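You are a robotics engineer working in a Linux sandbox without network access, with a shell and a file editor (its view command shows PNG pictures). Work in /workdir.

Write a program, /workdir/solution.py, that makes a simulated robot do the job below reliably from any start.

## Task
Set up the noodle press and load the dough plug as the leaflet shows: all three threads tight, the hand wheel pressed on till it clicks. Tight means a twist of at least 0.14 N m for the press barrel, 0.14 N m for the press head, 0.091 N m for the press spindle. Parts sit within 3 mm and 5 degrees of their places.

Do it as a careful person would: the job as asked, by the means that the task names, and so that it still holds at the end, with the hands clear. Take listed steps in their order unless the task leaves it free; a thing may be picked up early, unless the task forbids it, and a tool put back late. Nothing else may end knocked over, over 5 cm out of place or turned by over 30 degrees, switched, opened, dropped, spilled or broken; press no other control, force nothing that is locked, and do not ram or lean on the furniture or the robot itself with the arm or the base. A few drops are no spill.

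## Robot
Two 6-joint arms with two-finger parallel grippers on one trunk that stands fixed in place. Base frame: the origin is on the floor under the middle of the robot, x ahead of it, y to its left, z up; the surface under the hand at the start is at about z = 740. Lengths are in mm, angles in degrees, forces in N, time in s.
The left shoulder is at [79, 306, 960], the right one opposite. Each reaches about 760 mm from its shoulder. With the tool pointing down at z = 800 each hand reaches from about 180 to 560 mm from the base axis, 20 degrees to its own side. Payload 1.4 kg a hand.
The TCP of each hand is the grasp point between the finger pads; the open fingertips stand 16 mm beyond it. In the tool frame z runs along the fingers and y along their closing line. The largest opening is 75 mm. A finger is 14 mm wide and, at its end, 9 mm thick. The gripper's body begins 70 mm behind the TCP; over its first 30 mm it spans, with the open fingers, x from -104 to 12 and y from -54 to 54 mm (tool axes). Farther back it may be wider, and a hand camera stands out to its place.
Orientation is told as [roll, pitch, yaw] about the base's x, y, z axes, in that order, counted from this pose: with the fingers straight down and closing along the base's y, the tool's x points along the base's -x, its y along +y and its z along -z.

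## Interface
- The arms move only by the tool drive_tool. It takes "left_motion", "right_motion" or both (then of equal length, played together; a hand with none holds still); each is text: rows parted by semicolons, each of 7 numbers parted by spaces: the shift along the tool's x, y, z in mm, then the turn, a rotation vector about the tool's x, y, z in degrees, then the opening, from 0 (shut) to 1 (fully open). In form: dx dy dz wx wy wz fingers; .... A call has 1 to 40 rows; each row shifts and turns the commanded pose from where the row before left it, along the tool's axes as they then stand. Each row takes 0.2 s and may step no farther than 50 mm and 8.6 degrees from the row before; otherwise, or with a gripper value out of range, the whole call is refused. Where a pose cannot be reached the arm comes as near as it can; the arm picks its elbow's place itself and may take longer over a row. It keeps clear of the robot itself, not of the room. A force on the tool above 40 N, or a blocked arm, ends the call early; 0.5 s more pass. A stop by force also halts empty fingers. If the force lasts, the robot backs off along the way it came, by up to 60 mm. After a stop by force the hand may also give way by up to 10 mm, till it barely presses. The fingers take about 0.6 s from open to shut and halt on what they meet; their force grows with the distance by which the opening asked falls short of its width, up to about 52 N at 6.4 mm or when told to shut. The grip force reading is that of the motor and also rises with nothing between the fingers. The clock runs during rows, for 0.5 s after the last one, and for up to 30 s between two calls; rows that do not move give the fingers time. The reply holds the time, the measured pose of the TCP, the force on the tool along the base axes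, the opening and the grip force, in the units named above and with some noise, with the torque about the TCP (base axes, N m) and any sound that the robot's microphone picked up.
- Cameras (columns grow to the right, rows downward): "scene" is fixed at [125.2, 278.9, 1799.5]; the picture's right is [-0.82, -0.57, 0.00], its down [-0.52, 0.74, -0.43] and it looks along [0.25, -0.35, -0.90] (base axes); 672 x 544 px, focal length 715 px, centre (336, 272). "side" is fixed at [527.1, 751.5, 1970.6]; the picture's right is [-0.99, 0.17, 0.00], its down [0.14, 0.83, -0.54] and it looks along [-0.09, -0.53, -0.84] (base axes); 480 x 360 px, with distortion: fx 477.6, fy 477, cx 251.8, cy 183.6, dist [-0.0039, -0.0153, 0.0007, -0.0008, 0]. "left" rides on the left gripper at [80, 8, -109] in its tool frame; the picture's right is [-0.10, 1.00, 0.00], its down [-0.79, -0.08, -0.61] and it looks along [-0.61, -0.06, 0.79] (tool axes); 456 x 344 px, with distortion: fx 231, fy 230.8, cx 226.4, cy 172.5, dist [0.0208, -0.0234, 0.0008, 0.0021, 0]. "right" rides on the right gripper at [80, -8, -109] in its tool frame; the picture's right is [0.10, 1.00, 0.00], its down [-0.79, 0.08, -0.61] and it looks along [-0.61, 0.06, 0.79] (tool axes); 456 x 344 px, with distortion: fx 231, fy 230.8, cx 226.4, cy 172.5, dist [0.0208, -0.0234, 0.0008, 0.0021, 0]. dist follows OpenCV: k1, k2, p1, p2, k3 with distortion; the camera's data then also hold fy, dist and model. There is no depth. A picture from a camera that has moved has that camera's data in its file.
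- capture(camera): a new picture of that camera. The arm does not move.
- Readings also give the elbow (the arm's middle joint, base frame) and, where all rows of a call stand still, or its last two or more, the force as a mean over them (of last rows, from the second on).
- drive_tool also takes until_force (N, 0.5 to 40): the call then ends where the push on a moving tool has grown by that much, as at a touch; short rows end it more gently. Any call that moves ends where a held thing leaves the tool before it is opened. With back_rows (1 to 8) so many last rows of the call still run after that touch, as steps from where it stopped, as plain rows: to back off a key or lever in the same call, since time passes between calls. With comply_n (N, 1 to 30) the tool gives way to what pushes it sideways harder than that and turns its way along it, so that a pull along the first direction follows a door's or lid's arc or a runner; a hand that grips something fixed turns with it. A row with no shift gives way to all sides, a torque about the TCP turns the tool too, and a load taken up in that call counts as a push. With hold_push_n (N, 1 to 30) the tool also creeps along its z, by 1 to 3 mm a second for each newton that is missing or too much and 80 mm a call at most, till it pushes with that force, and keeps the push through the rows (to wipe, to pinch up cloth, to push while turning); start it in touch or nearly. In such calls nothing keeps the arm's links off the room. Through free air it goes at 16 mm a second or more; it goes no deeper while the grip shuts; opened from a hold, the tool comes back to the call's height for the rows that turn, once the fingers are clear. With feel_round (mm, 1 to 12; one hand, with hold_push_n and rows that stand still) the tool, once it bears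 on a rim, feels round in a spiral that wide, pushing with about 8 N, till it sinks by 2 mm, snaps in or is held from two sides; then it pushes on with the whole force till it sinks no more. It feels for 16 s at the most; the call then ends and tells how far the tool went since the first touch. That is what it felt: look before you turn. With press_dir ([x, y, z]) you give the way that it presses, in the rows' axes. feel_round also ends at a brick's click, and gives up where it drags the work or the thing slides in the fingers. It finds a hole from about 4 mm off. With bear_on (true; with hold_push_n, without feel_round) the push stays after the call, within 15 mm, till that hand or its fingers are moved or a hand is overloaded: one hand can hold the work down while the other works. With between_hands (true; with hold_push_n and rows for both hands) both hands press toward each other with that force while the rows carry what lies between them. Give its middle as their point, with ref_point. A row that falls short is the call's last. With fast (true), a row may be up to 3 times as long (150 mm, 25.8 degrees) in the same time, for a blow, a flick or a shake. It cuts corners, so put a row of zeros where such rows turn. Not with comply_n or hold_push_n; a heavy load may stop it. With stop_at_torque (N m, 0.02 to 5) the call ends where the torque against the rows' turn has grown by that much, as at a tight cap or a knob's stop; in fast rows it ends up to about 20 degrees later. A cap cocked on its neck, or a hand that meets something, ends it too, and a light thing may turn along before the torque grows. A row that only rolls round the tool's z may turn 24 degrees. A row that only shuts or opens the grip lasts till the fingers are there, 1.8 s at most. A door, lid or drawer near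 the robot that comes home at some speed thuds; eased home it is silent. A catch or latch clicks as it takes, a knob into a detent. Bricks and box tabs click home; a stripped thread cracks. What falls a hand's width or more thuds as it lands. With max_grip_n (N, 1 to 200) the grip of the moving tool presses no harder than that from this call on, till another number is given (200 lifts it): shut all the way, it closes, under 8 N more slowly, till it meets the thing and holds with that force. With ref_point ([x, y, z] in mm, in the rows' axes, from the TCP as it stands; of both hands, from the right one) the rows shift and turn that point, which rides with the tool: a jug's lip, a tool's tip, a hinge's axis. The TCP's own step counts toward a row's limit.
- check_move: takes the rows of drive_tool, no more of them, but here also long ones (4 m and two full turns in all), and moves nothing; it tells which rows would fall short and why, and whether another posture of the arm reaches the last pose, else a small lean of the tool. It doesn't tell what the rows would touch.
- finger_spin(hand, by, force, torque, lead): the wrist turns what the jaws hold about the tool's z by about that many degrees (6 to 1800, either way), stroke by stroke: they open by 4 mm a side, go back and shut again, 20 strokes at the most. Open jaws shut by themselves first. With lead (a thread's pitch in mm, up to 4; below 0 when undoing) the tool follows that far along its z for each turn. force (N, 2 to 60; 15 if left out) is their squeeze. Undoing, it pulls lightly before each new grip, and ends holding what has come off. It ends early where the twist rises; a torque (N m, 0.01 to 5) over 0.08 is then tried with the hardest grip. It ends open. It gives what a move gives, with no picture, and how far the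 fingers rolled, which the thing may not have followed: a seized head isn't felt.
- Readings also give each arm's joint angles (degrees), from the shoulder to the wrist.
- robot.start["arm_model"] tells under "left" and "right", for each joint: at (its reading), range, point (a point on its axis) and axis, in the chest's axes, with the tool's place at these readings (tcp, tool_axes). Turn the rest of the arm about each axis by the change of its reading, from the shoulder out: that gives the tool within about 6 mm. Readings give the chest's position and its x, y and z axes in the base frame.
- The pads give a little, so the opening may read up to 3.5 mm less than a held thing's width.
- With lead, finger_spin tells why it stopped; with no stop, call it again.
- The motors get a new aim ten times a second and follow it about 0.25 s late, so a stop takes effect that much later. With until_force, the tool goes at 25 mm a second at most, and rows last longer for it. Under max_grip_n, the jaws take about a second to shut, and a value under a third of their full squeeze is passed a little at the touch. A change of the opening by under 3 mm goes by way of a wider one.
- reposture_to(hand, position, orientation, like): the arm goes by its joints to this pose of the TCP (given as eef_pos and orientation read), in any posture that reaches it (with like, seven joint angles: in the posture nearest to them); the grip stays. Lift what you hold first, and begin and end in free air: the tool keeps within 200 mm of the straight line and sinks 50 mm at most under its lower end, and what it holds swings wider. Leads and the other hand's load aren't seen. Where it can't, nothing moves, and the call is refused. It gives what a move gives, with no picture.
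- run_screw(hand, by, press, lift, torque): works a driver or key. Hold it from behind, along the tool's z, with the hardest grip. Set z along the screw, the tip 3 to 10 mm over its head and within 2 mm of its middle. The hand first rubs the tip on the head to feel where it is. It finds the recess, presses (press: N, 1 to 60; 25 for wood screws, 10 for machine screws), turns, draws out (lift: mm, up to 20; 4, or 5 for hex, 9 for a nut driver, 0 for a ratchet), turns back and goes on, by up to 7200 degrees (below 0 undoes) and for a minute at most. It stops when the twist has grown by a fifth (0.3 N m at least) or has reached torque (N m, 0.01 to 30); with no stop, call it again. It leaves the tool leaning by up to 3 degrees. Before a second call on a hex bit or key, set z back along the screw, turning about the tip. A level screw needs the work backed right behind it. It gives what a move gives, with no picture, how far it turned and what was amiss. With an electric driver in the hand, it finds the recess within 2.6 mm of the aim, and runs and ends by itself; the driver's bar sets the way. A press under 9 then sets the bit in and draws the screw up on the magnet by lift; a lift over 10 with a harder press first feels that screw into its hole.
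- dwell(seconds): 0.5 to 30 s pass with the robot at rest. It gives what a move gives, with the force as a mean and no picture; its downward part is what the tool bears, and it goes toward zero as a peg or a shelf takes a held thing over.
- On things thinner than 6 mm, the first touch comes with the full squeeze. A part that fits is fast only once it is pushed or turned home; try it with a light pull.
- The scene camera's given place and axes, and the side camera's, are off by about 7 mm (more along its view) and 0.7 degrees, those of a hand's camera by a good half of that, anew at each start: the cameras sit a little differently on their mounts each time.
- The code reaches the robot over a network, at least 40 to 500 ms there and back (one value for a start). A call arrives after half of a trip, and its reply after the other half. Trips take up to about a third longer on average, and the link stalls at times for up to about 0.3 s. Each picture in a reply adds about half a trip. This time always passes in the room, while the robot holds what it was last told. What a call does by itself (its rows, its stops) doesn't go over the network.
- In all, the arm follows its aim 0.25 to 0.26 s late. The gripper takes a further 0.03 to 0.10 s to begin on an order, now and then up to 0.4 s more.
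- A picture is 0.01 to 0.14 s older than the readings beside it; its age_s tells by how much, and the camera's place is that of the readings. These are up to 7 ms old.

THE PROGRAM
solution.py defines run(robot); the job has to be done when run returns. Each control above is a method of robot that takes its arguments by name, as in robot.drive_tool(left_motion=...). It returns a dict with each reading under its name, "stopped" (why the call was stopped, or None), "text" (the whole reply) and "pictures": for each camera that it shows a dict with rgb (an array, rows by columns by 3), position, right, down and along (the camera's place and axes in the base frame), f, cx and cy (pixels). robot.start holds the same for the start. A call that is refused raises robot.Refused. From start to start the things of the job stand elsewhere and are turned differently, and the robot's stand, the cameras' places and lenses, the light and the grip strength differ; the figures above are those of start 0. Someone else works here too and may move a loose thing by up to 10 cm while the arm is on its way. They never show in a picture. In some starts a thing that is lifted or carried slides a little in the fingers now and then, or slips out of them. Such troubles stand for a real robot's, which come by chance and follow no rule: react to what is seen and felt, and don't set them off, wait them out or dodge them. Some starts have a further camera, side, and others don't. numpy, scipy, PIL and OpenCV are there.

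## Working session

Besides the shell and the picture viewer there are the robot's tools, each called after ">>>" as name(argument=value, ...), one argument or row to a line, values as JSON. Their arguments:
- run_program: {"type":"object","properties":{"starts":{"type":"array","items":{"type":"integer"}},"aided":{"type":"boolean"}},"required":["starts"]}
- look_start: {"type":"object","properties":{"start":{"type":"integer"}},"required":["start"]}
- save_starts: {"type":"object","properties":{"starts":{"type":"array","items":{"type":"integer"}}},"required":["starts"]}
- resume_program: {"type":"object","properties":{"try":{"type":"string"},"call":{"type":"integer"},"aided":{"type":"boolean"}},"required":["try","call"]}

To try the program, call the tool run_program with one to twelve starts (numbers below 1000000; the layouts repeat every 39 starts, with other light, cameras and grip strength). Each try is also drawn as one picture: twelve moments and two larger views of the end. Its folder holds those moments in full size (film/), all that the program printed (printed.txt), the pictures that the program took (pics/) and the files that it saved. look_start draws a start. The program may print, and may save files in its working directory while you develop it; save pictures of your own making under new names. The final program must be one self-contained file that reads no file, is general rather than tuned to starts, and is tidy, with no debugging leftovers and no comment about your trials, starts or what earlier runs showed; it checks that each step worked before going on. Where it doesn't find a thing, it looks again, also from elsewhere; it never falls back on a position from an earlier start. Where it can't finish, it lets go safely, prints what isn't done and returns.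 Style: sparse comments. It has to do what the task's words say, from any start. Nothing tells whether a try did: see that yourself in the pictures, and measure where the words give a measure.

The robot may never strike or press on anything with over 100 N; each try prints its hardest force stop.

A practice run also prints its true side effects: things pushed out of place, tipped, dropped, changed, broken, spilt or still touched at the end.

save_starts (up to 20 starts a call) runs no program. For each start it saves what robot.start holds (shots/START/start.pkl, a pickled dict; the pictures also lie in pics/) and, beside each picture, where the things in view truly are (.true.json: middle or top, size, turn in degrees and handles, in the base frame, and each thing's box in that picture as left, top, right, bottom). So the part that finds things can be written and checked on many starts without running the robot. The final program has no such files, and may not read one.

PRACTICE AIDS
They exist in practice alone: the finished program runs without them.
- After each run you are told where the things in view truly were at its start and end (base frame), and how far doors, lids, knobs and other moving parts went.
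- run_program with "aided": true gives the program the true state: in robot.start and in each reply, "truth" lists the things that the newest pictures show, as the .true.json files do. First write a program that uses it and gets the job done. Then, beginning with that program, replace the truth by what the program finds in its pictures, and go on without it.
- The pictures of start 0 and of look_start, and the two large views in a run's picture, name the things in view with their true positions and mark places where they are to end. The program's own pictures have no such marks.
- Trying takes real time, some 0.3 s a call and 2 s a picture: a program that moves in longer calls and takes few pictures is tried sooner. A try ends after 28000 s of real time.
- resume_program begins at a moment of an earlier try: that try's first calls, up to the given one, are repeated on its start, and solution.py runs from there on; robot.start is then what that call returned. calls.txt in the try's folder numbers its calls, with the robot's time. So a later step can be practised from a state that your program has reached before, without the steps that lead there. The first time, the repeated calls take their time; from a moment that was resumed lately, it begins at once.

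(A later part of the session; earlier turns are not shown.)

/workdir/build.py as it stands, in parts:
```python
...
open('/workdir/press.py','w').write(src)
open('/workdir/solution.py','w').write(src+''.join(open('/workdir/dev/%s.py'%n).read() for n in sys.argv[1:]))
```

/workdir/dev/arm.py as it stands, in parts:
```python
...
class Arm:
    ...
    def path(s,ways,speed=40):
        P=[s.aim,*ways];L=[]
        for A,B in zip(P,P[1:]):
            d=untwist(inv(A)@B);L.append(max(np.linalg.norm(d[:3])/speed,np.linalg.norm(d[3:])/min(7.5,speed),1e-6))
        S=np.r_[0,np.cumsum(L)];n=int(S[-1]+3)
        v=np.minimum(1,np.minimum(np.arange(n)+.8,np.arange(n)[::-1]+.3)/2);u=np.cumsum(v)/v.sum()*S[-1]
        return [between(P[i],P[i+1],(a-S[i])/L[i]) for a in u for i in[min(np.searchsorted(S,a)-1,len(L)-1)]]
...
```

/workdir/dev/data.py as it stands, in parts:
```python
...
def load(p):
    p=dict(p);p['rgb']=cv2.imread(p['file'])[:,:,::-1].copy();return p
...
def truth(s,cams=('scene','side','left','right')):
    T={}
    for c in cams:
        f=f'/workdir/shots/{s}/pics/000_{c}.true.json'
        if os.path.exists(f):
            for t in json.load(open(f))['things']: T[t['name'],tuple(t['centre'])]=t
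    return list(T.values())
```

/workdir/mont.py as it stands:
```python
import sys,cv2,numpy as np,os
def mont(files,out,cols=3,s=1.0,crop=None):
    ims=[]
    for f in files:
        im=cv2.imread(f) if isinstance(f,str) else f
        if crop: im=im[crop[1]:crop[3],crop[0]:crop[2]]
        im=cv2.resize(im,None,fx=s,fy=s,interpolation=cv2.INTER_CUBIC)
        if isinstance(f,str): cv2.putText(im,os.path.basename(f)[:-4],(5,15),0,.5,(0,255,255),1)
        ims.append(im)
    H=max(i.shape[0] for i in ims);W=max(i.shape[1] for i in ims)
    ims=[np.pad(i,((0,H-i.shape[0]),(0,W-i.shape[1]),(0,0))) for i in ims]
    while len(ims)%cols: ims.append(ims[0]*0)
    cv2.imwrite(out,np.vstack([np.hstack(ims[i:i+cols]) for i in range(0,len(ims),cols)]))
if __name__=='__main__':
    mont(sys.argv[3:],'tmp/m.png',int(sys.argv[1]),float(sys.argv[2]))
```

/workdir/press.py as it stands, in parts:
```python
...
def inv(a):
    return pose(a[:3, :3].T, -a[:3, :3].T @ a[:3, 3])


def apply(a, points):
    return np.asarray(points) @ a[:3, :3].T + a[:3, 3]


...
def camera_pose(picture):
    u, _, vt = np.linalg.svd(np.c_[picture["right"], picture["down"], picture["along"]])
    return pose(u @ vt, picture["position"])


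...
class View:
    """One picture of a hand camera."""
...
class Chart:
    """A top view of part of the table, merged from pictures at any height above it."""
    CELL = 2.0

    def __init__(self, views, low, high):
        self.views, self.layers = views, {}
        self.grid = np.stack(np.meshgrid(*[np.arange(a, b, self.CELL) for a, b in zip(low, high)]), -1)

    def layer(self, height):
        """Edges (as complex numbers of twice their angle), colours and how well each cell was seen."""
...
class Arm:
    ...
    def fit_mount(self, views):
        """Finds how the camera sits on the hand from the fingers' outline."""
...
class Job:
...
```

>>> run_program(
  starts=[0,2,5,8,12,15,19,21,25,28,31,36],
  aided=true,
)

```text
start 0: the program ran to its end; ended at 23 s after 16 calls; force stops 0; side effects: none; picture: runs/021_start0/film.png
truly, at the start (base frame, mm): press foot middle [457.0, -86.0, 756.0], turned -77.0 degrees; noodle dish middle [419.0, 141.0, 754.0], turned -158.0 degrees; press leg middle [581.0, 226.0, 790.0], turned -102.0 degrees; press leg middle [571.0, 177.0, 790.0], turned -102.0 degrees; press leg middle [561.0, 128.0, 790.0], turned -102.0 degrees; press cradle middle [447.0, 354.0, 748.0], turned 168.0 degrees; noodle die middle [323.0, -229.0, 749.0], turned -102.0 degrees; dough plug middle [307.0, -378.0, 760.0], turned 117.0 degrees; piston middle [310.0, -304.0, 755.0], turned 23.0 degrees; press barrel middle [395.0, -324.0, 778.0], turned 10.0 degrees; press head middle [428.0, -244.0, 757.0], turned 6.0 degrees; press spindle middle [313.0, 32.0, 767.0], turned 55.0 degrees; hand wheel middle [553.0, -372.0, 753.0], turned -79.0 degrees; chilli paste pot middle [344.0, 505.0, 753.0], turned -90.0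 degrees; dough saucer middle [364.0, -430.0, 747.0], turned -90.0 degrees; pot cap middle [434.0, 505.0, 745.0], turned -90.0 degrees
truly, at the end (base frame, mm): press foot middle [457.0, -86.0, 756.0], turned -77.0 degrees; noodle dish middle [419.0, 141.0, 754.0], turned -158.0 degrees; press leg middle [581.0, 226.0, 790.0], turned -102.0 degrees; press leg middle [571.0, 177.0, 790.0], turned -102.0 degrees; press leg middle [561.0, 128.0, 790.0], turned -102.0 degrees; press cradle middle [447.0, 354.0, 748.0], turned 168.0 degrees; noodle die middle [323.0, -229.0, 749.0], turned -102.0 degrees; dough plug middle [307.0, -378.0, 760.0], turned 117.0 degrees; piston middle [310.0, -304.0, 755.0], turned 23.0 degrees; press barrel middle [395.0, -324.0, 778.0], turned 10.0 degrees; press head middle [428.0, -244.0, 757.0], turned 6.0 degrees; press spindle middle [313.0, 32.0, 767.0], turned 55.0 degrees; hand wheel middle [553.0, -372.0, 753.0], turned -79.0 degrees; dough saucer middle [364.0, -430.0, 747.0], turned -90.0 degrees; chilli paste pot middle [344.0, 505.0, 753.0], turned -90.0 degrees; steamed leaf parcel middle [339.0, 633.0, 753.0], turned -93.0 degrees
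Traceback (most recent call last):
  File "solution.py", line 790, in run
    try: _run(L)
         ~~~~^^^
  File "solution.py", line 757, in run
    job.calibrate(arm)
    ~~~~~~~~~~~~~^^^^^
  File "solution.py", line 745, in calibrate
    for q in self.viewpoints(arm, spot, 9):
             ~~~~~~~~~~~~~~~^^^^^^^^^^^^^^
  File "solution.py", line 701, in viewpoints
    tool = (shift(*spot[:3, 3]) @ hand(arm.bearing(spot) + yaw, tilt)
                   ~~~~^^^^^^^
TypeError: 'NoneType' object is not subscriptable

cpu 1 calls 17

start 2: the program ran to its end; ended at 6 s after 2 calls; force stops 0; side effects: none; picture: runs/021_start2/film.png
truly, at the start (base frame, mm): press foot middle [431.0, -39.0, 756.0], turned -11.0 degrees; noodle dish middle [353.0, 242.0, 754.0], turned 88.0 degrees; press leg middle [452.0, 273.0, 790.0], turned -72.0 degrees; press leg middle [467.0, 226.0, 790.0], turned -72.0 degrees; press leg middle [483.0, 178.0, 790.0], turned -72.0 degrees; press cradle middle [467.0, 424.0, 748.0], turned 10.0 degrees; noodle die middle [321.0, -194.0, 749.0], turned -63.0 degrees; dough plug middle [398.0, -190.0, 760.0], turned 83.0 degrees; piston middle [333.0, -278.0, 755.0], turned 131.0 degrees; press barrel middle [592.0, -284.0, 778.0], turned -129.0 degrees; press head middle [480.0, -204.0, 757.0], turned -13.0 degrees; press spindle middle [656.0, 252.0, 767.0], turned 105.0 degrees; hand wheel middle [586.0, -112.0, 753.0], turned -48.0 degrees; chilli paste pot middle [344.0, 555.0, 753.0], turned -90.0 degrees; dough saucer middle [364.0, -380.0, 747.0], turned -90.0 degrees; pot cap middle [434.0, 555.0, 745.0], turned -90.0 degrees
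truly, at the end (base frame, mm): press foot middle [431.0, -39.0, 756.0], turned -11.0 degrees; noodle dish middle [353.0, 242.0, 754.0], turned 88.0 degrees; press leg middle [452.0, 273.0, 790.0], turned -72.0 degrees; press leg middle [467.0, 226.0, 790.0], turned -72.0 degrees; press leg middle [483.0, 178.0, 790.0], turned -72.0 degrees; press cradle middle [467.0, 424.0, 748.0], turned 10.0 degrees; noodle die middle [321.0, -194.0, 749.0], turned -63.0 degrees; dough plug middle [398.0, -190.0, 760.0], turned 83.0 degrees; piston middle [333.0, -278.0, 755.0], turned 131.0 degrees; press barrel middle [592.0, -284.0, 778.0], turned -129.0 degrees; press head middle [480.0, -204.0, 757.0], turned -13.0 degrees; press spindle middle [656.0, 252.0, 767.0], turned 105.0 degrees; hand wheel middle [586.0, -112.0, 753.0], turned -48.0 degrees; chilli paste pot middle [344.0, 555.0, 753.0], turned -90.0 degrees; dough saucer middle [364.0, -380.0, 747.0], turned -90.0 degrees; steamed leaf parcel middle [339.0, 683.0, 753.0], turned -93.0 degrees
Traceback (most recent call last):
  File "solution.py", line 790, in run
    try: _run(L)
         ~~~~^^^
  File "solution.py", line 755, in run
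    job.park(arm)
    ~~~~~~~~^^^^^
  File "solution.py", line 695, in park
    self.travel(arm, arm.solve(arm.base @ rz(55 * arm.side) @ shift(280, 0, 980) @ hand(0)))
    ~~~~~~~~~~~^^^^^^^^^^^^^^^^^^^^^^^^^^^^^^^^^^^^^^^^^^^^^^^^^^^^^^^^^^^^^^^^^^^^^^^^^^^^^
  File "solution.py", line 692, in travel
    raise Trouble(f"the {arm.name} arm was stopped: {stopped}")
<run_path>.Trouble: the right arm was stopped: stopped in row 11 (right hand): the arm was blocked (forearm on something outside); the commanded pose is now the measured one

cpu 0 calls 3

start 5: the program ran to its end; ended at 7 s after 2 calls; force stops 1, the hardest at 40 N; side effects: none; picture: runs/021_start5/film.png
truly, at the start (base frame, mm): press foot middle [354.0, 15.0, 756.0], turned -91.0 degrees; noodle dish middle [293.0, 185.0, 754.0], turned -109.0 degrees; press leg middle [521.0, 278.0, 790.0], turned -92.0 degrees; press leg middle [520.0, 228.0, 790.0], turned -92.0 degrees; press leg middle [518.0, 178.0, 790.0], turned -92.0 degrees; press cradle middle [334.0, 350.0, 748.0], turned 132.0 degrees; noodle die middle [454.0, -335.0, 749.0], turned 26.0 degrees; dough plug middle [443.0, -223.0, 760.0], turned -62.0 degrees; piston middle [535.0, 57.0, 755.0], turned 0.0 degrees; press barrel middle [391.0, -137.0, 778.0], turned -8.0 degrees; press head middle [501.0, -103.0, 757.0], turned -67.0 degrees; press spindle middle [546.0, 387.0, 767.0], turned 59.0 degrees; hand wheel middle [401.0, 166.0, 753.0], turned 164.0 degrees; chilli paste pot middle [294.0, 605.0, 753.0], turned -90.0 degrees; pot cap middle [384.0, 605.0, 745.0], turned -90.0 degrees; dough saucer middle [314.0, -330.0, 747.0], turned -90.0 degrees
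truly, at the end (base frame, mm): press foot middle [354.0, 15.0, 756.0], turned -91.0 degrees; noodle dish middle [293.0, 185.0, 754.0], turned -109.0 degrees; press leg middle [521.0, 278.0, 790.0], turned -92.0 degrees; press leg middle [520.0, 228.0, 790.0], turned -92.0 degrees; press leg middle [518.0, 178.0, 790.0], turned -92.0 degrees; press cradle middle [334.0, 350.0, 748.0], turned 132.0 degrees; noodle die middle [454.0, -335.0, 749.0], turned 26.0 degrees; dough plug middle [443.0, -223.0, 760.0], turned -62.0 degrees; piston middle [535.0, 57.0, 755.0], turned 0.0 degrees; press barrel middle [391.0, -137.0, 778.0], turned -8.0 degrees; press head middle [501.0, -103.0, 757.0], turned -67.0 degrees; press spindle middle [546.0, 387.0, 767.0], turned 59.0 degrees; hand wheel middle [401.0, 166.0, 753.0], turned 164.0 degrees; chilli paste pot middle [294.0, 605.0, 753.0], turned -90.0 degrees; dough saucer middle [314.0, -330.0, 747.0], turned -90.0 degrees; pot cap middle [384.0, 605.0, 745.0], turned -90.0 degrees
Traceback (most recent call last):
  File "solution.py", line 790, in run
    try: _run(L)
         ~~~~^^^
  File "solution.py", line 755, in run
    job.park(arm)
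    ~~~~~~~~^^^^^
  File "solution.py", line 695, in park
    self.travel(arm, arm.solve(arm.base @ rz(55 * arm.side) @ shift(280, 0, 980) @ hand(0)))
    ~~~~~~~~~~~^^^^^^^^^^^^^^^^^^^^^^^^^^^^^^^^^^^^^^^^^^^^^^^^^^^^^^^^^^^^^^^^^^^^^^^^^^^^^
  File "solution.py", line 692, in travel
    raise Trouble(f"the {arm.name} arm was stopped: {stopped}")
<run_path>.Trouble: the right arm was stopped: stopped in row 15 (right hand): the force on the tool passed its limit at 40 N (the readings are from after the stop); the commanded pose is now the measured one

cpu 0 calls 3

start 8: the program ran to its end; ended at 24 s after 16 calls; force stops 0; side effects: none; picture: runs/021_start8/film.png
truly, at the start (base frame, mm): press foot middle [483.0, -173.0, 756.0], turned -110.0 degrees; noodle dish middle [342.0, 1.0, 754.0], turned -85.0 degrees; press leg middle [543.0, 157.0, 790.0], turned -91.0 degrees; press leg middle [542.0, 107.0, 790.0], turned -91.0 degrees; press leg middle [541.0, 57.0, 790.0], turned -91.0 degrees; press cradle middle [410.0, 201.0, 748.0], turned -101.0 degrees; noodle die middle [482.0, -499.0, 749.0], turned 173.0 degrees; dough plug middle [312.0, -285.0, 760.0], turned -82.0 degrees; piston middle [303.0, -409.0, 755.0], turned 61.0 degrees; press barrel middle [386.0, -344.0, 778.0], turned 81.0 degrees; press head middle [650.0, -445.0, 757.0], turned 72.0 degrees; press spindle middle [670.0, 130.0, 767.0], turned 70.0 degrees; hand wheel middle [428.0, -427.0, 753.0], turned 76.0 degrees; chilli paste pot middle [344.0, 405.0, 753.0], turned -90.0 degrees; pot cap middle [434.0, 405.0, 745.0], turned -90.0 degrees; steamed leaf parcel middle [339.0, 533.0, 753.0], turned -93.0 degrees
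truly, at the end (base frame, mm): press foot middle [483.0, -173.0, 756.0], turned -110.0 degrees; noodle dish middle [342.0, 1.0, 754.0], turned -85.0 degrees; press leg middle [543.0, 157.0, 790.0], turned -91.0 degrees; press leg middle [542.0, 107.0, 790.0], turned -91.0 degrees; press leg middle [541.0, 57.0, 790.0], turned -91.0 degrees; press cradle middle [410.0, 201.0, 748.0], turned -101.0 degrees; noodle die middle [482.0, -499.0, 749.0], turned 173.0 degrees; dough plug middle [312.0, -285.0, 760.0], turned -82.0 degrees; piston middle [303.0, -409.0, 755.0], turned 61.0 degrees; press barrel middle [386.0, -344.0, 778.0], turned 81.0 degrees; press head middle [650.0, -445.0, 757.0], turned 72.0 degrees; press spindle middle [670.0, 130.0, 767.0], turned 70.0 degrees; hand wheel middle [428.0, -427.0, 753.0], turned 76.0 degrees; dough saucer middle [364.0, -530.0, 747.0], turned -90.0 degrees; steamed leaf parcel middle [339.0, 533.0, 753.0], turned -93.0 degrees; steamed leaf parcel middle [339.0, 627.0, 753.0], turned -87.0 degrees
Traceback (most recent call last):
  File "solution.py", line 790, in run
    try: _run(L)
         ~~~~^^^
  File "solution.py", line 757, in run
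    job.calibrate(arm)
    ~~~~~~~~~~~~~^^^^^
  File "solution.py", line 745, in calibrate
    for q in self.viewpoints(arm, spot, 9):
             ~~~~~~~~~~~~~~~^^^^^^^^^^^^^^
  File "solution.py", line 701, in viewpoints
    tool = (shift(*spot[:3, 3]) @ hand(arm.bearing(spot) + yaw, tilt)
                   ~~~~^^^^^^^
TypeError: 'NoneType' object is not subscriptable

cpu 1 calls 17

start 12: the program ran to its end; ended at 6 s after 2 calls; force stops 0; side effects: none; picture: runs/021_start12/film.png
truly, at the start (base frame, mm): press foot middle [323.0, -31.0, 756.0], turned -91.0 degrees; noodle dish middle [396.0, 149.0, 754.0], turned 93.0 degrees; press leg middle [509.0, 350.0, 790.0], turned -97.0 degrees; press leg middle [503.0, 300.0, 790.0], turned -97.0 degrees; press leg middle [497.0, 250.0, 790.0], turned -97.0 degrees; press cradle middle [333.0, 302.0, 748.0], turned 32.0 degrees; noodle die middle [277.0, -160.0, 749.0], turned 101.0 degrees; dough plug middle [312.0, -459.0, 760.0], turned 26.0 degrees; piston middle [318.0, -243.0, 755.0], turned 144.0 degrees; press barrel middle [480.0, 10.0, 778.0], turned 7.0 degrees; press head middle [488.0, -143.0, 757.0], turned -133.0 degrees; press spindle middle [516.0, 88.0, 767.0], turned -10.0 degrees; hand wheel middle [499.0, -331.0, 753.0], turned -81.0 degrees; chilli paste pot middle [294.0, 555.0, 753.0], turned -90.0 degrees; pot cap middle [384.0, 555.0, 745.0], turned -90.0 degrees; dough saucer middle [379.0, -441.0, 747.0], turned -124.0 degrees
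truly, at the end (base frame, mm): press foot middle [323.0, -31.0, 756.0], turned -91.0 degrees; noodle dish middle [396.0, 149.0, 754.0], turned 93.0 degrees; press leg middle [509.0, 350.0, 790.0], turned -97.0 degrees; press leg middle [503.0, 300.0, 790.0], turned -97.0 degrees; press leg middle [497.0, 250.0, 790.0], turned -97.0 degrees; press cradle middle [333.0, 302.0, 748.0], turned 32.0 degrees; noodle die middle [277.0, -160.0, 749.0], turned 101.0 degrees; dough plug middle [312.0, -459.0, 760.0], turned 26.0 degrees; piston middle [318.0, -243.0, 755.0], turned 144.0 degrees; press barrel middle [480.0, 10.0, 778.0], turned 7.0 degrees; press head middle [488.0, -143.0, 757.0], turned -133.0 degrees; press spindle middle [516.0, 88.0, 767.0], turned -10.0 degrees; hand wheel middle [499.0, -331.0, 753.0], turned -81.0 degrees; chilli paste pot middle [294.0, 555.0, 753.0], turned -90.0 degrees; dough saucer middle [379.0, -441.0, 747.0], turned -124.0 degrees; pot cap middle [384.0, 555.0, 745.0], turned -90.0 degrees
Traceback (most recent call last):
  File "solution.py", line 790, in run
    try: _run(L)
         ~~~~^^^
  File "solution.py", line 755, in run
    job.park(arm)
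    ~~~~~~~~^^^^^
  File "solution.py", line 695, in park
    self.travel(arm, arm.solve(arm.base @ rz(55 * arm.side) @ shift(280, 0, 980) @ hand(0)))
    ~~~~~~~~~~~^^^^^^^^^^^^^^^^^^^^^^^^^^^^^^^^^^^^^^^^^^^^^^^^^^^^^^^^^^^^^^^^^^^^^^^^^^^^^
  File "solution.py", line 692, in travel
    raise Trouble(f"the {arm.name} arm was stopped: {stopped}")
<run_path>.Trouble: the right arm was stopped: stopped in row 11 (right hand): the arm was blocked (forearm on something outside); the commanded pose is now the measured one

cpu 0 calls 3

start 15: the program ran to its end; ended at 23 s after 16 calls; force stops 0; side effects: none; picture: runs/021_start15/film.png
truly, at the start (base frame, mm): press foot middle [418.0, -74.0, 756.0], turned -90.0 degrees; noodle dish middle [381.0, 127.0, 754.0], turned 34.0 degrees; press leg middle [556.0, 300.0, 790.0], turned -92.0 degrees; press leg middle [554.0, 250.0, 790.0], turned -92.0 degrees; press leg middle [553.0, 200.0, 790.0], turned -92.0 degrees; press cradle middle [399.0, 311.0, 748.0], turned -137.0 degrees; noodle die middle [499.0, -329.0, 749.0], turned 168.0 degrees; dough plug middle [294.0, -501.0, 760.0], turned -82.0 degrees; piston middle [526.0, -438.0, 755.0], turned 69.0 degrees; press barrel middle [485.0, -232.0, 778.0], turned 172.0 degrees; press head middle [630.0, -336.0, 757.0], turned 92.0 degrees; press spindle middle [627.0, 330.0, 767.0], turned 85.0 degrees; hand wheel middle [584.0, -214.0, 753.0], turned 141.0 degrees; chilli paste pot middle [344.0, 505.0, 753.0], turned -90.0 degrees; pot cap middle [434.0, 505.0, 745.0], turned -90.0 degrees; dough saucer middle [364.0, -430.0, 747.0], turned -90.0 degrees
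truly, at the end (base frame, mm): press foot middle [418.0, -74.0, 756.0], turned -90.0 degrees; noodle dish middle [381.0, 127.0, 754.0], turned 34.0 degrees; press leg middle [556.0, 300.0, 790.0], turned -92.0 degrees; press leg middle [554.0, 250.0, 790.0], turned -92.0 degrees; press leg middle [553.0, 200.0, 790.0], turned -92.0 degrees; press cradle middle [399.0, 311.0, 748.0], turned -137.0 degrees; noodle die middle [499.0, -329.0, 749.0], turned 168.0 degrees; dough plug middle [294.0, -501.0, 760.0], turned -82.0 degrees; piston middle [526.0, -438.0, 755.0], turned 69.0 degrees; press barrel middle [485.0, -232.0, 778.0], turned 172.0 degrees; press head middle [630.0, -336.0, 757.0], turned 92.0 degrees; press spindle middle [627.0, 330.0, 767.0], turned 85.0 degrees; hand wheel middle [584.0, -214.0, 753.0], turned 141.0 degrees; dough saucer middle [364.0, -430.0, 747.0], turned -90.0 degrees; chilli paste pot middle [344.0, 505.0, 753.0], turned -90.0 degrees; steamed leaf parcel middle [339.0, 633.0, 753.0], turned -93.0 degrees
Traceback (most recent call last):
  File "solution.py", line 790, in run
    try: _run(L)
         ~~~~^^^
  File "solution.py", line 757, in run
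    job.calibrate(arm)
    ~~~~~~~~~~~~~^^^^^
  File "solution.py", line 745, in calibrate
    for q in self.viewpoints(arm, spot, 9):
             ~~~~~~~~~~~~~~~^^^^^^^^^^^^^^
  File "solution.py", line 701, in viewpoints
    tool = (shift(*spot[:3, 3]) @ hand(arm.bearing(spot) + yaw, tilt)
                   ~~~~^^^^^^^
TypeError: 'NoneType' object is not subscriptable

cpu 1 calls 17

start 19: the program ran to its end; ended at 22 s after 16 calls; force stops 0; side effects: none; picture: runs/021_start19/film.png
truly, at the start (base frame, mm): press foot middle [322.0, -137.0, 756.0], turned -92.0 degrees; noodle dish middle [275.0, 30.0, 754.0], turned -21.0 degrees; press leg middle [457.0, 208.0, 790.0], turned -91.0 degrees; press leg middle [456.0, 158.0, 790.0], turned -91.0 degrees; press leg middle [455.0, 108.0, 790.0], turned -91.0 degrees; press cradle middle [317.0, 238.0, 748.0], turned -86.0 degrees; noodle die middle [247.0, -298.0, 749.0], turned -150.0 degrees; dough plug middle [216.0, -381.0, 760.0], turned 160.0 degrees; piston middle [458.0, -138.0, 755.0], turned 57.0 degrees; press barrel middle [470.0, -50.0, 778.0], turned 163.0 degrees; press head middle [413.0, -409.0, 757.0], turned -116.0 degrees; press spindle middle [215.0, 159.0, 767.0], turned 150.0 degrees; hand wheel middle [482.0, -228.0, 753.0], turned 77.0 degrees; chilli paste pot middle [244.0, 455.0, 753.0], turned -90.0 degrees; pot cap middle [334.0, 455.0, 745.0], turned -90.0 degrees; thumb nut middle [439.0, 460.0, 748.0], turned -90.0 degrees
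truly, at the end (base frame, mm): press foot middle [322.0, -137.0, 756.0], turned -92.0 degrees; noodle dish middle [275.0, 30.0, 754.0], turned -21.0 degrees; press leg middle [457.0, 208.0, 790.0], turned -91.0 degrees; press leg middle [456.0, 158.0, 790.0], turned -91.0 degrees; press leg middle [455.0, 108.0, 790.0], turned -91.0 degrees; press cradle middle [317.0, 238.0, 748.0], turned -86.0 degrees; noodle die middle [247.0, -298.0, 749.0], turned -150.0 degrees; dough plug middle [216.0, -381.0, 760.0], turned 160.0 degrees; piston middle [458.0, -138.0, 755.0], turned 57.0 degrees; press barrel middle [470.0, -50.0, 778.0], turned 163.0 degrees; press head middle [413.0, -409.0, 757.0], turned -116.0 degrees; press spindle middle [215.0, 159.0, 767.0], turned 150.0 degrees; hand wheel middle [482.0, -228.0, 753.0], turned 77.0 degrees; dough saucer middle [264.0, -480.0, 747.0], turned -90.0 degrees; steamed leaf parcel middle [239.0, 583.0, 753.0], turned -93.0 degrees; chilli paste pot middle [244.0, 455.0, 753.0], turned -90.0 degrees
Traceback (most recent call last):
  File "solution.py", line 790, in run
    try: _run(L)
         ~~~~^^^
  File "solution.py", line 757, in run
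    job.calibrate(arm)
    ~~~~~~~~~~~~~^^^^^
  File "solution.py", line 745, in calibrate
    for q in self.viewpoints(arm, spot, 9):
             ~~~~~~~~~~~~~~~^^^^^^^^^^^^^^
  File "solution.py", line 701, in viewpoints
    tool = (shift(*spot[:3, 3]) @ hand(arm.bearing(spot) + yaw, tilt)
                   ~~~~^^^^^^^
TypeError: 'NoneType' object is not subscriptable

cpu 1 calls 17

start 21: the program ran to its end; ended at 23 s after 16 calls; force stops 0; side effects: none; picture: runs/021_start21/film.png
truly, at the start (base frame, mm): press foot middle [392.0, -105.0, 756.0], turned -3.0 degrees; noodle dish middle [385.0, 81.0, 754.0], turned 9.0 degrees; press leg middle [569.0, 263.0, 790.0], turned -97.0 degrees; press leg middle [564.0, 213.0, 790.0], turned -97.0 degrees; press leg middle [558.0, 164.0, 790.0], turned -97.0 degrees; press cradle middle [403.0, 308.0, 748.0], turned 42.0 degrees; noodle die middle [348.0, -365.0, 749.0], turned -63.0 degrees; dough plug middle [284.0, -489.0, 760.0], turned 95.0 degrees; piston middle [599.0, -439.0, 755.0], turned 89.0 degrees; press barrel middle [534.0, -46.0, 778.0], turned -112.0 degrees; press head middle [520.0, -375.0, 757.0], turned 167.0 degrees; press spindle middle [541.0, 28.0, 767.0], turned -47.0 degrees; hand wheel middle [462.0, -260.0, 753.0], turned -109.0 degrees; chilli paste pot middle [344.0, 455.0, 753.0], turned -90.0 degrees; pot cap middle [434.0, 455.0, 745.0], turned -90.0 degrees; steamed leaf parcel middle [339.0, 583.0, 753.0], turned -93.0 degrees
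truly, at the end (base frame, mm): press foot middle [392.0, -105.0, 756.0], turned -3.0 degrees; noodle dish middle [385.0, 81.0, 754.0], turned 9.0 degrees; press leg middle [569.0, 263.0, 790.0], turned -97.0 degrees; press leg middle [564.0, 213.0, 790.0], turned -97.0 degrees; press leg middle [558.0, 164.0, 790.0], turned -97.0 degrees; press cradle middle [403.0, 308.0, 748.0], turned 42.0 degrees; noodle die middle [348.0, -365.0, 749.0], turned -63.0 degrees; dough plug middle [284.0, -489.0, 760.0], turned 95.0 degrees; piston middle [599.0, -439.0, 755.0], turned 89.0 degrees; press barrel middle [534.0, -46.0, 778.0], turned -112.0 degrees; press head middle [520.0, -375.0, 757.0], turned 167.0 degrees; press spindle middle [541.0, 28.0, 767.0], turned -47.0 degrees; hand wheel middle [462.0, -260.0, 753.0], turned -109.0 degrees; dough saucer middle [364.0, -480.0, 747.0], turned -90.0 degrees; chilli paste pot middle [344.0, 455.0, 753.0], turned -90.0 degrees; steamed leaf parcel middle [339.0, 583.0, 753.0], turned -93.0 degrees
Traceback (most recent call last):
  File "solution.py", line 790, in run
    try: _run(L)
         ~~~~^^^
  File "solution.py", line 757, in run
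    job.calibrate(arm)
    ~~~~~~~~~~~~~^^^^^
  File "solution.py", line 745, in calibrate
    for q in self.viewpoints(arm, spot, 9):
             ~~~~~~~~~~~~~~~^^^^^^^^^^^^^^
  File "solution.py", line 701, in viewpoints
    tool = (shift(*spot[:3, 3]) @ hand(arm.bearing(spot) + yaw, tilt)
                   ~~~~^^^^^^^
TypeError: 'NoneType' object is not subscriptable

cpu 1 calls 17

start 25: the program ran to its end; ended at 21 s after 16 calls; force stops 0; side effects: none; picture: runs/021_start25/film.png
truly, at the start (base frame, mm): press foot middle [394.0, -226.0, 756.0], turned 78.0 degrees; noodle dish middle [389.0, -25.0, 754.0], turned 163.0 degrees; press leg middle [549.0, 143.0, 790.0], turned -85.0 degrees; press leg middle [553.0, 93.0, 790.0], turned -85.0 degrees; press leg middle [557.0, 43.0, 790.0], turned -85.0 degrees; press cradle middle [391.0, 167.0, 748.0], turned 78.0 degrees; noodle die middle [336.0, -433.0, 749.0], turned -153.0 degrees; dough plug middle [417.0, -612.0, 760.0], turned 137.0 degrees; piston middle [553.0, -405.0, 755.0], turned -171.0 degrees; press barrel middle [466.0, -395.0, 778.0], turned 142.0 degrees; press head middle [580.0, -488.0, 757.0], turned 67.0 degrees; press spindle middle [752.0, 139.0, 767.0], turned -99.0 degrees; hand wheel middle [550.0, -263.0, 753.0], turned -157.0 degrees; chilli paste pot middle [344.0, 405.0, 753.0], turned -90.0 degrees; pot cap middle [434.0, 405.0, 745.0], turned -90.0 degrees; steamed leaf parcel middle [339.0, 533.0, 753.0], turned -93.0 degrees
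truly, at the end (base frame, mm): press foot middle [394.0, -226.0, 756.0], turned 78.0 degrees; noodle dish middle [389.0, -25.0, 754.0], turned 163.0 degrees; press leg middle [549.0, 143.0, 790.0], turned -85.0 degrees; press leg middle [553.0, 93.0, 790.0], turned -85.0 degrees; press leg middle [557.0, 43.0, 790.0], turned -85.0 degrees; press cradle middle [391.0, 167.0, 748.0], turned 78.0 degrees; noodle die middle [336.0, -433.0, 749.0], turned -153.0 degrees; dough plug middle [417.0, -612.0, 760.0], turned 137.0 degrees; piston middle [553.0, -405.0, 755.0], turned -171.0 degrees; press barrel middle [466.0, -395.0, 778.0], turned 142.0 degrees; press head middle [580.0, -488.0, 757.0], turned 67.0 degrees; press spindle middle [752.0, 139.0, 767.0], turned -99.0 degrees; hand wheel middle [550.0, -263.0, 753.0], turned -157.0 degrees; dough saucer middle [364.0, -530.0, 747.0], turned -90.0 degrees; steamed leaf parcel middle [339.0, 533.0, 753.0], turned -93.0 degrees; steamed leaf parcel middle [339.0, 627.0, 753.0], turned -87.0 degrees
Traceback (most recent call last):
  File "solution.py", line 790, in run
    try: _run(L)
         ~~~~^^^
  File "solution.py", line 757, in run
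    job.calibrate(arm)
    ~~~~~~~~~~~~~^^^^^
  File "solution.py", line 745, in calibrate
    for q in self.viewpoints(arm, spot, 9):
             ~~~~~~~~~~~~~~~^^^^^^^^^^^^^^
  File "solution.py", line 701, in viewpoints
    tool = (shift(*spot[:3, 3]) @ hand(arm.bearing(spot) + yaw, tilt)
                   ~~~~^^^^^^^
TypeError: 'NoneType' object is not subscriptable

cpu 1 calls 17

start 28: the program ran to its end; ended at 6 s after 2 calls; force stops 0; side effects: none; picture: runs/021_start28/film.png
truly, at the start (base frame, mm): press foot middle [332.0, -39.0, 756.0], turned -93.0 degrees; noodle dish middle [333.0, 153.0, 754.0], turned 56.0 degrees; press leg middle [517.0, 335.0, 790.0], turned -94.0 degrees; press leg middle [514.0, 285.0, 790.0], turned -94.0 degrees; press leg middle [510.0, 235.0, 790.0], turned -94.0 degrees; press cradle middle [346.0, 415.0, 748.0], turned -174.0 degrees; noodle die middle [277.0, -272.0, 749.0], turned -154.0 degrees; dough plug middle [264.0, -463.0, 760.0], turned 69.0 degrees; piston middle [441.0, -306.0, 755.0], turned -22.0 degrees; press barrel middle [494.0, -115.0, 778.0], turned -55.0 degrees; press head middle [460.0, -389.0, 757.0], turned -88.0 degrees; press spindle middle [491.0, 435.0, 767.0], turned -12.0 degrees; hand wheel middle [481.0, 57.0, 753.0], turned -70.0 degrees; pin rack middle [512.0, 260.0, 753.0], turned -94.0 degrees; dough saucer middle [314.0, -380.0, 747.0], turned -90.0 degrees; leaflet middle [680.0, -15.0, 873.0], turned -92.0 degrees
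truly, at the end (base frame, mm): press foot middle [332.0, -39.0, 756.0], turned -93.0 degrees; noodle dish middle [333.0, 153.0, 754.0], turned 56.0 degrees; press leg middle [517.0, 335.0, 790.0], turned -94.0 degrees; press leg middle [514.0, 285.0, 790.0], turned -94.0 degrees; press leg middle [510.0, 235.0, 790.0], turned -94.0 degrees; press cradle middle [346.0, 415.0, 748.0], turned -174.0 degrees; noodle die middle [277.0, -272.0, 749.0], turned -154.0 degrees; dough plug middle [264.0, -463.0, 760.0], turned 69.0 degrees; piston middle [441.0, -306.0, 755.0], turned -22.0 degrees; press barrel middle [494.0, -115.0, 778.0], turned -55.0 degrees; press head middle [460.0, -389.0, 757.0], turned -88.0 degrees; press spindle middle [491.0, 435.0, 767.0], turned -12.0 degrees; hand wheel middle [481.0, 57.0, 753.0], turned -70.0 degrees; chilli paste pot middle [294.0, 555.0, 753.0], turned -90.0 degrees; dough saucer middle [314.0, -380.0, 747.0], turned -90.0 degrees; pot cap middle [384.0, 555.0, 745.0], turned -90.0 degrees
Traceback (most recent call last):
  File "solution.py", line 790, in run
    try: _run(L)
         ~~~~^^^
  File "solution.py", line 755, in run
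    job.park(arm)
    ~~~~~~~~^^^^^
  File "solution.py", line 695, in park
    self.travel(arm, arm.solve(arm.base @ rz(55 * arm.side) @ shift(280, 0, 980) @ hand(0)))
    ~~~~~~~~~~~^^^^^^^^^^^^^^^^^^^^^^^^^^^^^^^^^^^^^^^^^^^^^^^^^^^^^^^^^^^^^^^^^^^^^^^^^^^^^
  File "solution.py", line 692, in travel
    raise Trouble(f"the {arm.name} arm was stopped: {stopped}")
<run_path>.Trouble: the right arm was stopped: stopped in row 13 (right hand): the arm was blocked (forearm on something outside); the commanded pose is now the measured one

cpu 0 calls 3

start 31: the program ran to its end; ended at 26 s after 16 calls; force stops 0; side effects: none; picture: runs/021_start31/film.png
truly, at the start (base frame, mm): press foot middle [403.0, -166.0, 756.0], turned -94.0 degrees; noodle dish middle [357.0, 0.0, 754.0], turned 67.0 degrees; press leg middle [563.0, 121.0, 790.0], turned -103.0 degrees; press leg middle [552.0, 72.0, 790.0], turned -103.0 degrees; press leg middle [541.0, 23.0, 790.0], turned -103.0 degrees; press cradle middle [400.0, 172.0, 748.0], turned 91.0 degrees; noodle die middle [540.0, -325.0, 749.0], turned -169.0 degrees; dough plug middle [519.0, -609.0, 760.0], turned -58.0 degrees; piston middle [549.0, -243.0, 755.0], turned -119.0 degrees; press barrel middle [497.0, -512.0, 778.0], turned -51.0 degrees; press head middle [431.0, -400.0, 757.0], turned 51.0 degrees; press spindle middle [734.0, 124.0, 767.0], turned 84.0 degrees; hand wheel middle [600.0, -432.0, 753.0], turned 171.0 degrees; dough saucer middle [364.0, -530.0, 747.0], turned -90.0 degrees; pin rack middle [546.0, 48.0, 753.0], turned -103.0 degrees
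truly, at the end (base frame, mm): press foot middle [403.0, -166.0, 756.0], turned -94.0 degrees; noodle dish middle [357.0, 0.0, 754.0], turned 67.0 degrees; press leg middle [563.0, 121.0, 790.0], turned -103.0 degrees; press leg middle [552.0, 72.0, 790.0], turned -103.0 degrees; press leg middle [541.0, 23.0, 790.0], turned -103.0 degrees; press cradle middle [400.0, 172.0, 748.0], turned 91.0 degrees; noodle die middle [540.0, -325.0, 749.0], turned -169.0 degrees; dough plug middle [519.0, -609.0, 760.0], turned -58.0 degrees; piston middle [549.0, -243.0, 755.0], turned -119.0 degrees; press barrel middle [497.0, -512.0, 778.0], turned -51.0 degrees; press head middle [431.0, -400.0, 757.0], turned 51.0 degrees; press spindle middle [734.0, 124.0, 767.0], turned 84.0 degrees; hand wheel middle [600.0, -432.0, 753.0], turned 171.0 degrees; dough saucer middle [364.0, -530.0, 747.0], turned -90.0 degrees; steamed leaf parcel middle [339.0, 533.0, 753.0], turned -93.0 degrees; steamed leaf parcel middle [339.0, 627.0, 753.0], turned -87.0 degrees
Traceback (most recent call last):
  File "solution.py", line 790, in run
    try: _run(L)
         ~~~~^^^
  File "solution.py", line 757, in run
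    job.calibrate(arm)
    ~~~~~~~~~~~~~^^^^^
  File "solution.py", line 745, in calibrate
    for q in self.viewpoints(arm, spot, 9):
             ~~~~~~~~~~~~~~~^^^^^^^^^^^^^^
  File "solution.py", line 701, in viewpoints
    tool = (shift(*spot[:3, 3]) @ hand(arm.bearing(spot) + yaw, tilt)
                   ~~~~^^^^^^^
TypeError: 'NoneType' object is not subscriptable

cpu 1 calls 17

start 36: the program ran to its end; ended at 26 s after 16 calls; force stops 0; side effects: none; picture: runs/021_start36/film.png
truly, at the start (base frame, mm): press foot middle [296.0, -84.0, 756.0], turned -86.0 degrees; noodle dish middle [310.0, 92.0, 754.0], turned -165.0 degrees; press leg middle [461.0, 300.0, 790.0], turned -94.0 degrees; press leg middle [458.0, 250.0, 790.0], turned -94.0 degrees; press leg middle [454.0, 200.0, 790.0], turned -94.0 degrees; press cradle middle [268.0, 275.0, 748.0], turned 68.0 degrees; noodle die middle [488.0, -104.0, 749.0], turned -34.0 degrees; dough plug middle [360.0, -355.0, 760.0], turned -68.0 degrees; piston middle [263.0, -238.0, 755.0], turned -106.0 degrees; press barrel middle [454.0, -228.0, 778.0], turned 9.0 degrees; press head middle [356.0, -238.0, 757.0], turned -29.0 degrees; press spindle middle [478.0, 4.0, 767.0], turned -104.0 degrees; hand wheel middle [252.0, -319.0, 753.0], turned -147.0 degrees; chilli paste pot middle [244.0, 505.0, 753.0], turned -90.0 degrees; pot cap middle [334.0, 505.0, 745.0], turned -90.0 degrees; thumb nut middle [439.0, 510.0, 748.0], turned -90.0 degrees
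truly, at the end (base frame, mm): press foot middle [296.0, -84.0, 756.0], turned -86.0 degrees; noodle dish middle [310.0, 92.0, 754.0], turned -165.0 degrees; press leg middle [461.0, 300.0, 790.0], turned -94.0 degrees; press leg middle [458.0, 250.0, 790.0], turned -94.0 degrees; press leg middle [454.0, 200.0, 790.0], turned -94.0 degrees; press cradle middle [268.0, 275.0, 748.0], turned 68.0 degrees; noodle die middle [488.0, -104.0, 749.0], turned -34.0 degrees; dough plug middle [360.0, -355.0, 760.0], turned -68.0 degrees; piston middle [263.0, -238.0, 755.0], turned -106.0 degrees; press barrel middle [454.0, -228.0, 778.0], turned 9.0 degrees; press head middle [356.0, -238.0, 757.0], turned -29.0 degrees; press spindle middle [478.0, 4.0, 767.0], turned -104.0 degrees; hand wheel middle [252.0, -319.0, 753.0], turned -147.0 degrees; dough saucer middle [264.0, -430.0, 747.0], turned -90.0 degrees; chilli paste pot middle [244.0, 505.0, 753.0], turned -90.0 degrees; pot cap middle [334.0, 505.0, 745.0], turned -90.0 degrees
Traceback (most recent call last):
  File "solution.py", line 790, in run
    try: _run(L)
         ~~~~^^^
  File "solution.py", line 757, in run
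    job.calibrate(arm)
    ~~~~~~~~~~~~~^^^^^
  File "solution.py", line 745, in calibrate
    for q in self.viewpoints(arm, spot, 9):
             ~~~~~~~~~~~~~~~^^^^^^^^^^^^^^
  File "solution.py", line 701, in viewpoints
    tool = (shift(*spot[:3, 3]) @ hand(arm.bearing(spot) + yaw, tilt)
                   ~~~~^^^^^^^
TypeError: 'NoneType' object is not subscriptable

cpu 1 calls 17
```

```bash
cd /workdir; ls runs/021_start5/film | tail -5; python - <<'E'
import pickle,sys,glob
sys.path.insert(0,'.')
from mont import mont
for s in(2,5,12,28):
    L=pickle.load(open(f'runs/021_start{s}/log.pkl','rb'));r=L[-1]['r'];print(s,r['right_eef_pos'],r['right_orientation'],r['right_joint angles'],r['right_elbow'],r['right_contact_force'])
mont([sorted(glob.glob(f'runs/021_start{s}/film/*'))[-1] for s in (5,12)],'tmp/m.png',2,.9)
E
```

```text
07_7s.png
08_7s.png
09_7s.png
10_7s.png
11_7s.png
2 [272.8, -484.0, 974.4] [-0.6, 0.2, -44.5] [-41.0, 11.9, 0.0, 92.8, 75.6, 90.6, 3.4] [116.1, -349.9, 1217.7] [0.3, 0.6, -0.1]
5 [287.8, -447.1, 993.2] [3.7, 0.4, -37.8] [-35.3, 9.6, 0.0, 91.3, 79.3, 86.3, 2.4] [115.5, -336.7, 1221.7] [0.2, 4.0, -2.9]
12 [247.1, -476.9, 984.8] [-0.1, 4.6, -43.5] [-43.3, 10.6, 0.0, 92.9, 81.2, 90.1, 0.2] [108.9, -345.1, 1219.1] [1.9, 3.0, -0.5]
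28 [262.5, -495.2, 978.6] [-0.7, 0.5, -47.9] [-44.1, 12.1, 0.0, 91.6, 76.8, 90.6, 3.7] [117.3, -351.8, 1218.7] [-0.1, 0.3, 0.4]
```

View /workdir/tmp/m.png

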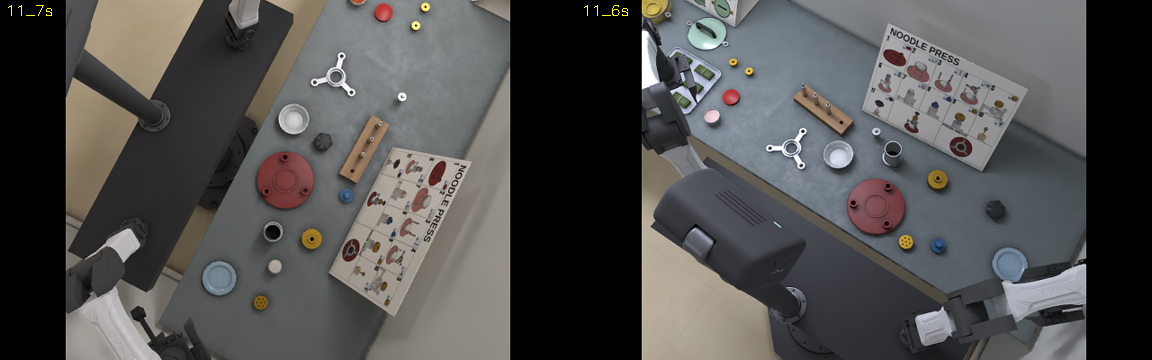

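```bash
cd /workdir; cat > dev/replay.py <<'E'
import pickle,glob,os,cv2,numpy as np
def load(run):
    L=pickle.load(open(f'{run}/log.pkl','rb'))
    F=sorted([f for f in glob.glob(f'{run}/pics/*.png') if not os.path.basename(f).startswith('000')],key=lambda f:int(os.path.basename(f).split('_')[0]))
    C=[l for l in L if l['name']=='capture'];F=F[len(F)-len(C):]
    for l,f in zip(C,F): l['file']=f
    return L
def reply(l):
    r=dict(l['r'])
    if 'file' in l:
        c=l['k']['camera'];r['pictures']={c:{**r['pictures'][c],'rgb':cv2.imread(l['file'])[:,:,::-1].copy()}}
    return r
class End(Exception): pass
class Replay:
    class Refused(Exception): pass
    def __init__(s,run): s.L=load(run);s.start=s.L[0]['r'];s.i=0
    def __getattr__(s,name):
        def f(**k):
            s.i+=1
            if s.i>=len(s.L) or s.L[s.i]['name']!=name: raise End(s.i)
            return reply(s.L[s.i])
        return f
def views(P,run):
    """Job and all views of a logged run, without running the program."""
    R=Replay(run);job=P.Job(R);V=[]
    for i,l in enumerate(R.L):
        if 'left_eef_pos' in l['r']: job.link.latest=l['r']
        if 'file' in l:
            c=l['k']['camera'];a=[a for a in job.arms if a.name==c][0];v=P.View(a,reply(l)['pictures'][c]);v.truth=l['r'].get('truth');v.n=i;V.append(v)
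    return job,V
E
cat > tmp/t.py <<'E'
import sys,time;sys.path[:0]=['/workdir','/workdir/dev']
import press as P,numpy as np,replay,pickle,cv2
from data import truth
from mont import mont
job,V=replay.views(P,'runs/021_start0');a=job.arms[0];a.fit_mount(V)
c=P.Chart(V,(100,-500),(750,400));col=c.layer(14)[1];print(col[c.grid.shape[0]*414//900+25,178],col[100,200])
# table edges from the fixed cameras
by={}
for s in range(39):
    T=truth(s);pot=[t for t in T if t['name']=='chilli paste pot'];cap=[t for t in T if t['name']=='pot cap']
    k=tuple(pot[0]['centre'][:2]) if pot else (cap[0]['centre'][0]-90,cap[0]['centre'][1]) if cap else None
    parts=[t['centre'] for t in T if t['name'].startswith(('press','noodle','pis','dough plug','hand'))]
    if k: by.setdefault(k,[]).append((s,min(p[1] for p in parts)-(k[1]-1155),k[0]+556-max(p[0] for p in parts)))
for k in sorted(by): print(k,by[k])
ims=[]
for s in(5,25,19):
    d=pickle.load(open(f'shots/{s}/start.pkl','rb'));p=d['pictures']['scene'];T=P.inv(P.camera_pose(p))
    g=np.stack(np.meshgrid(np.arange(100,1000,2.5),np.arange(-850,800,2.5),740),-1)[:,:,0];Y=P.apply(T,g);uv=np.float32(Y[...,:2]/Y[...,2:]*p['f']+[p['cx'],p['cy']])
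    im=cv2.remap(p['rgb'][:,:,::-1].copy(),uv,None,1)
    for y in range(-800,800,100): cv2.putText(im,'-%d'%y,(0,int((y+850)/2.5)+3),0,.35,(0,255,255))
    for x in range(200,1000,100): cv2.putText(im,'|%d'%x,(int((x-100)/2.5)-1,10),0,.35,(0,255,255))
    ims.append(im)
mont(ims,'tmp/m.png',3,1)
E
python tmp/t.py
```

```text
[10.9040074  10.27503199 10.26199348] [10.58721983 10.61431026 10.6113179 ]
(244.0, 405.0) [(32, 230.0, 321.0)]
(244.0, 455.0) [(10, 261.0, 323.0), (19, 291.0, 318.0), (27, 290.0, 324.0)]
(244.0, 505.0) [(14, 312.0, 310.0), (26, 107.0, 283.0), (36, 295.0, 312.0)]
(294.0, 405.0) [(38, 145.0, 312.0)]
(294.0, 505.0) [(7, 218.0, 299.0), (13, 181.0, 275.0), (20, 260.0, 278.0)]
(294.0, 555.0) [(11, 291.0, 265.0), (12, 141.0, 334.0), (17, 97.0, 295.0)]
(294.0, 605.0) [(5, 215.0, 304.0)]
(344.0, 405.0) [(8, 251.0, 230.0), (16, 107.0, 299.0), (25, 138.0, 148.0)]
(344.0, 455.0) [(6, 111.0, 329.0), (21, 211.0, 301.0), (24, 259.0, 323.0), (34, 245.0, 309.0)]
(344.0, 505.0) [(0, 272.0, 319.0), (15, 149.0, 270.0)]
(344.0, 555.0) [(2, 316.0, 244.0), (35, 102.0, 321.0)]
(344.0, 605.0) [(29, 317.0, 292.0), (37, 268.0, 287.0)]
(394.0, 455.0) [(9, 136.0, 297.0)]
(394.0, 555.0) [(18, 253.0, 272.0)]
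```

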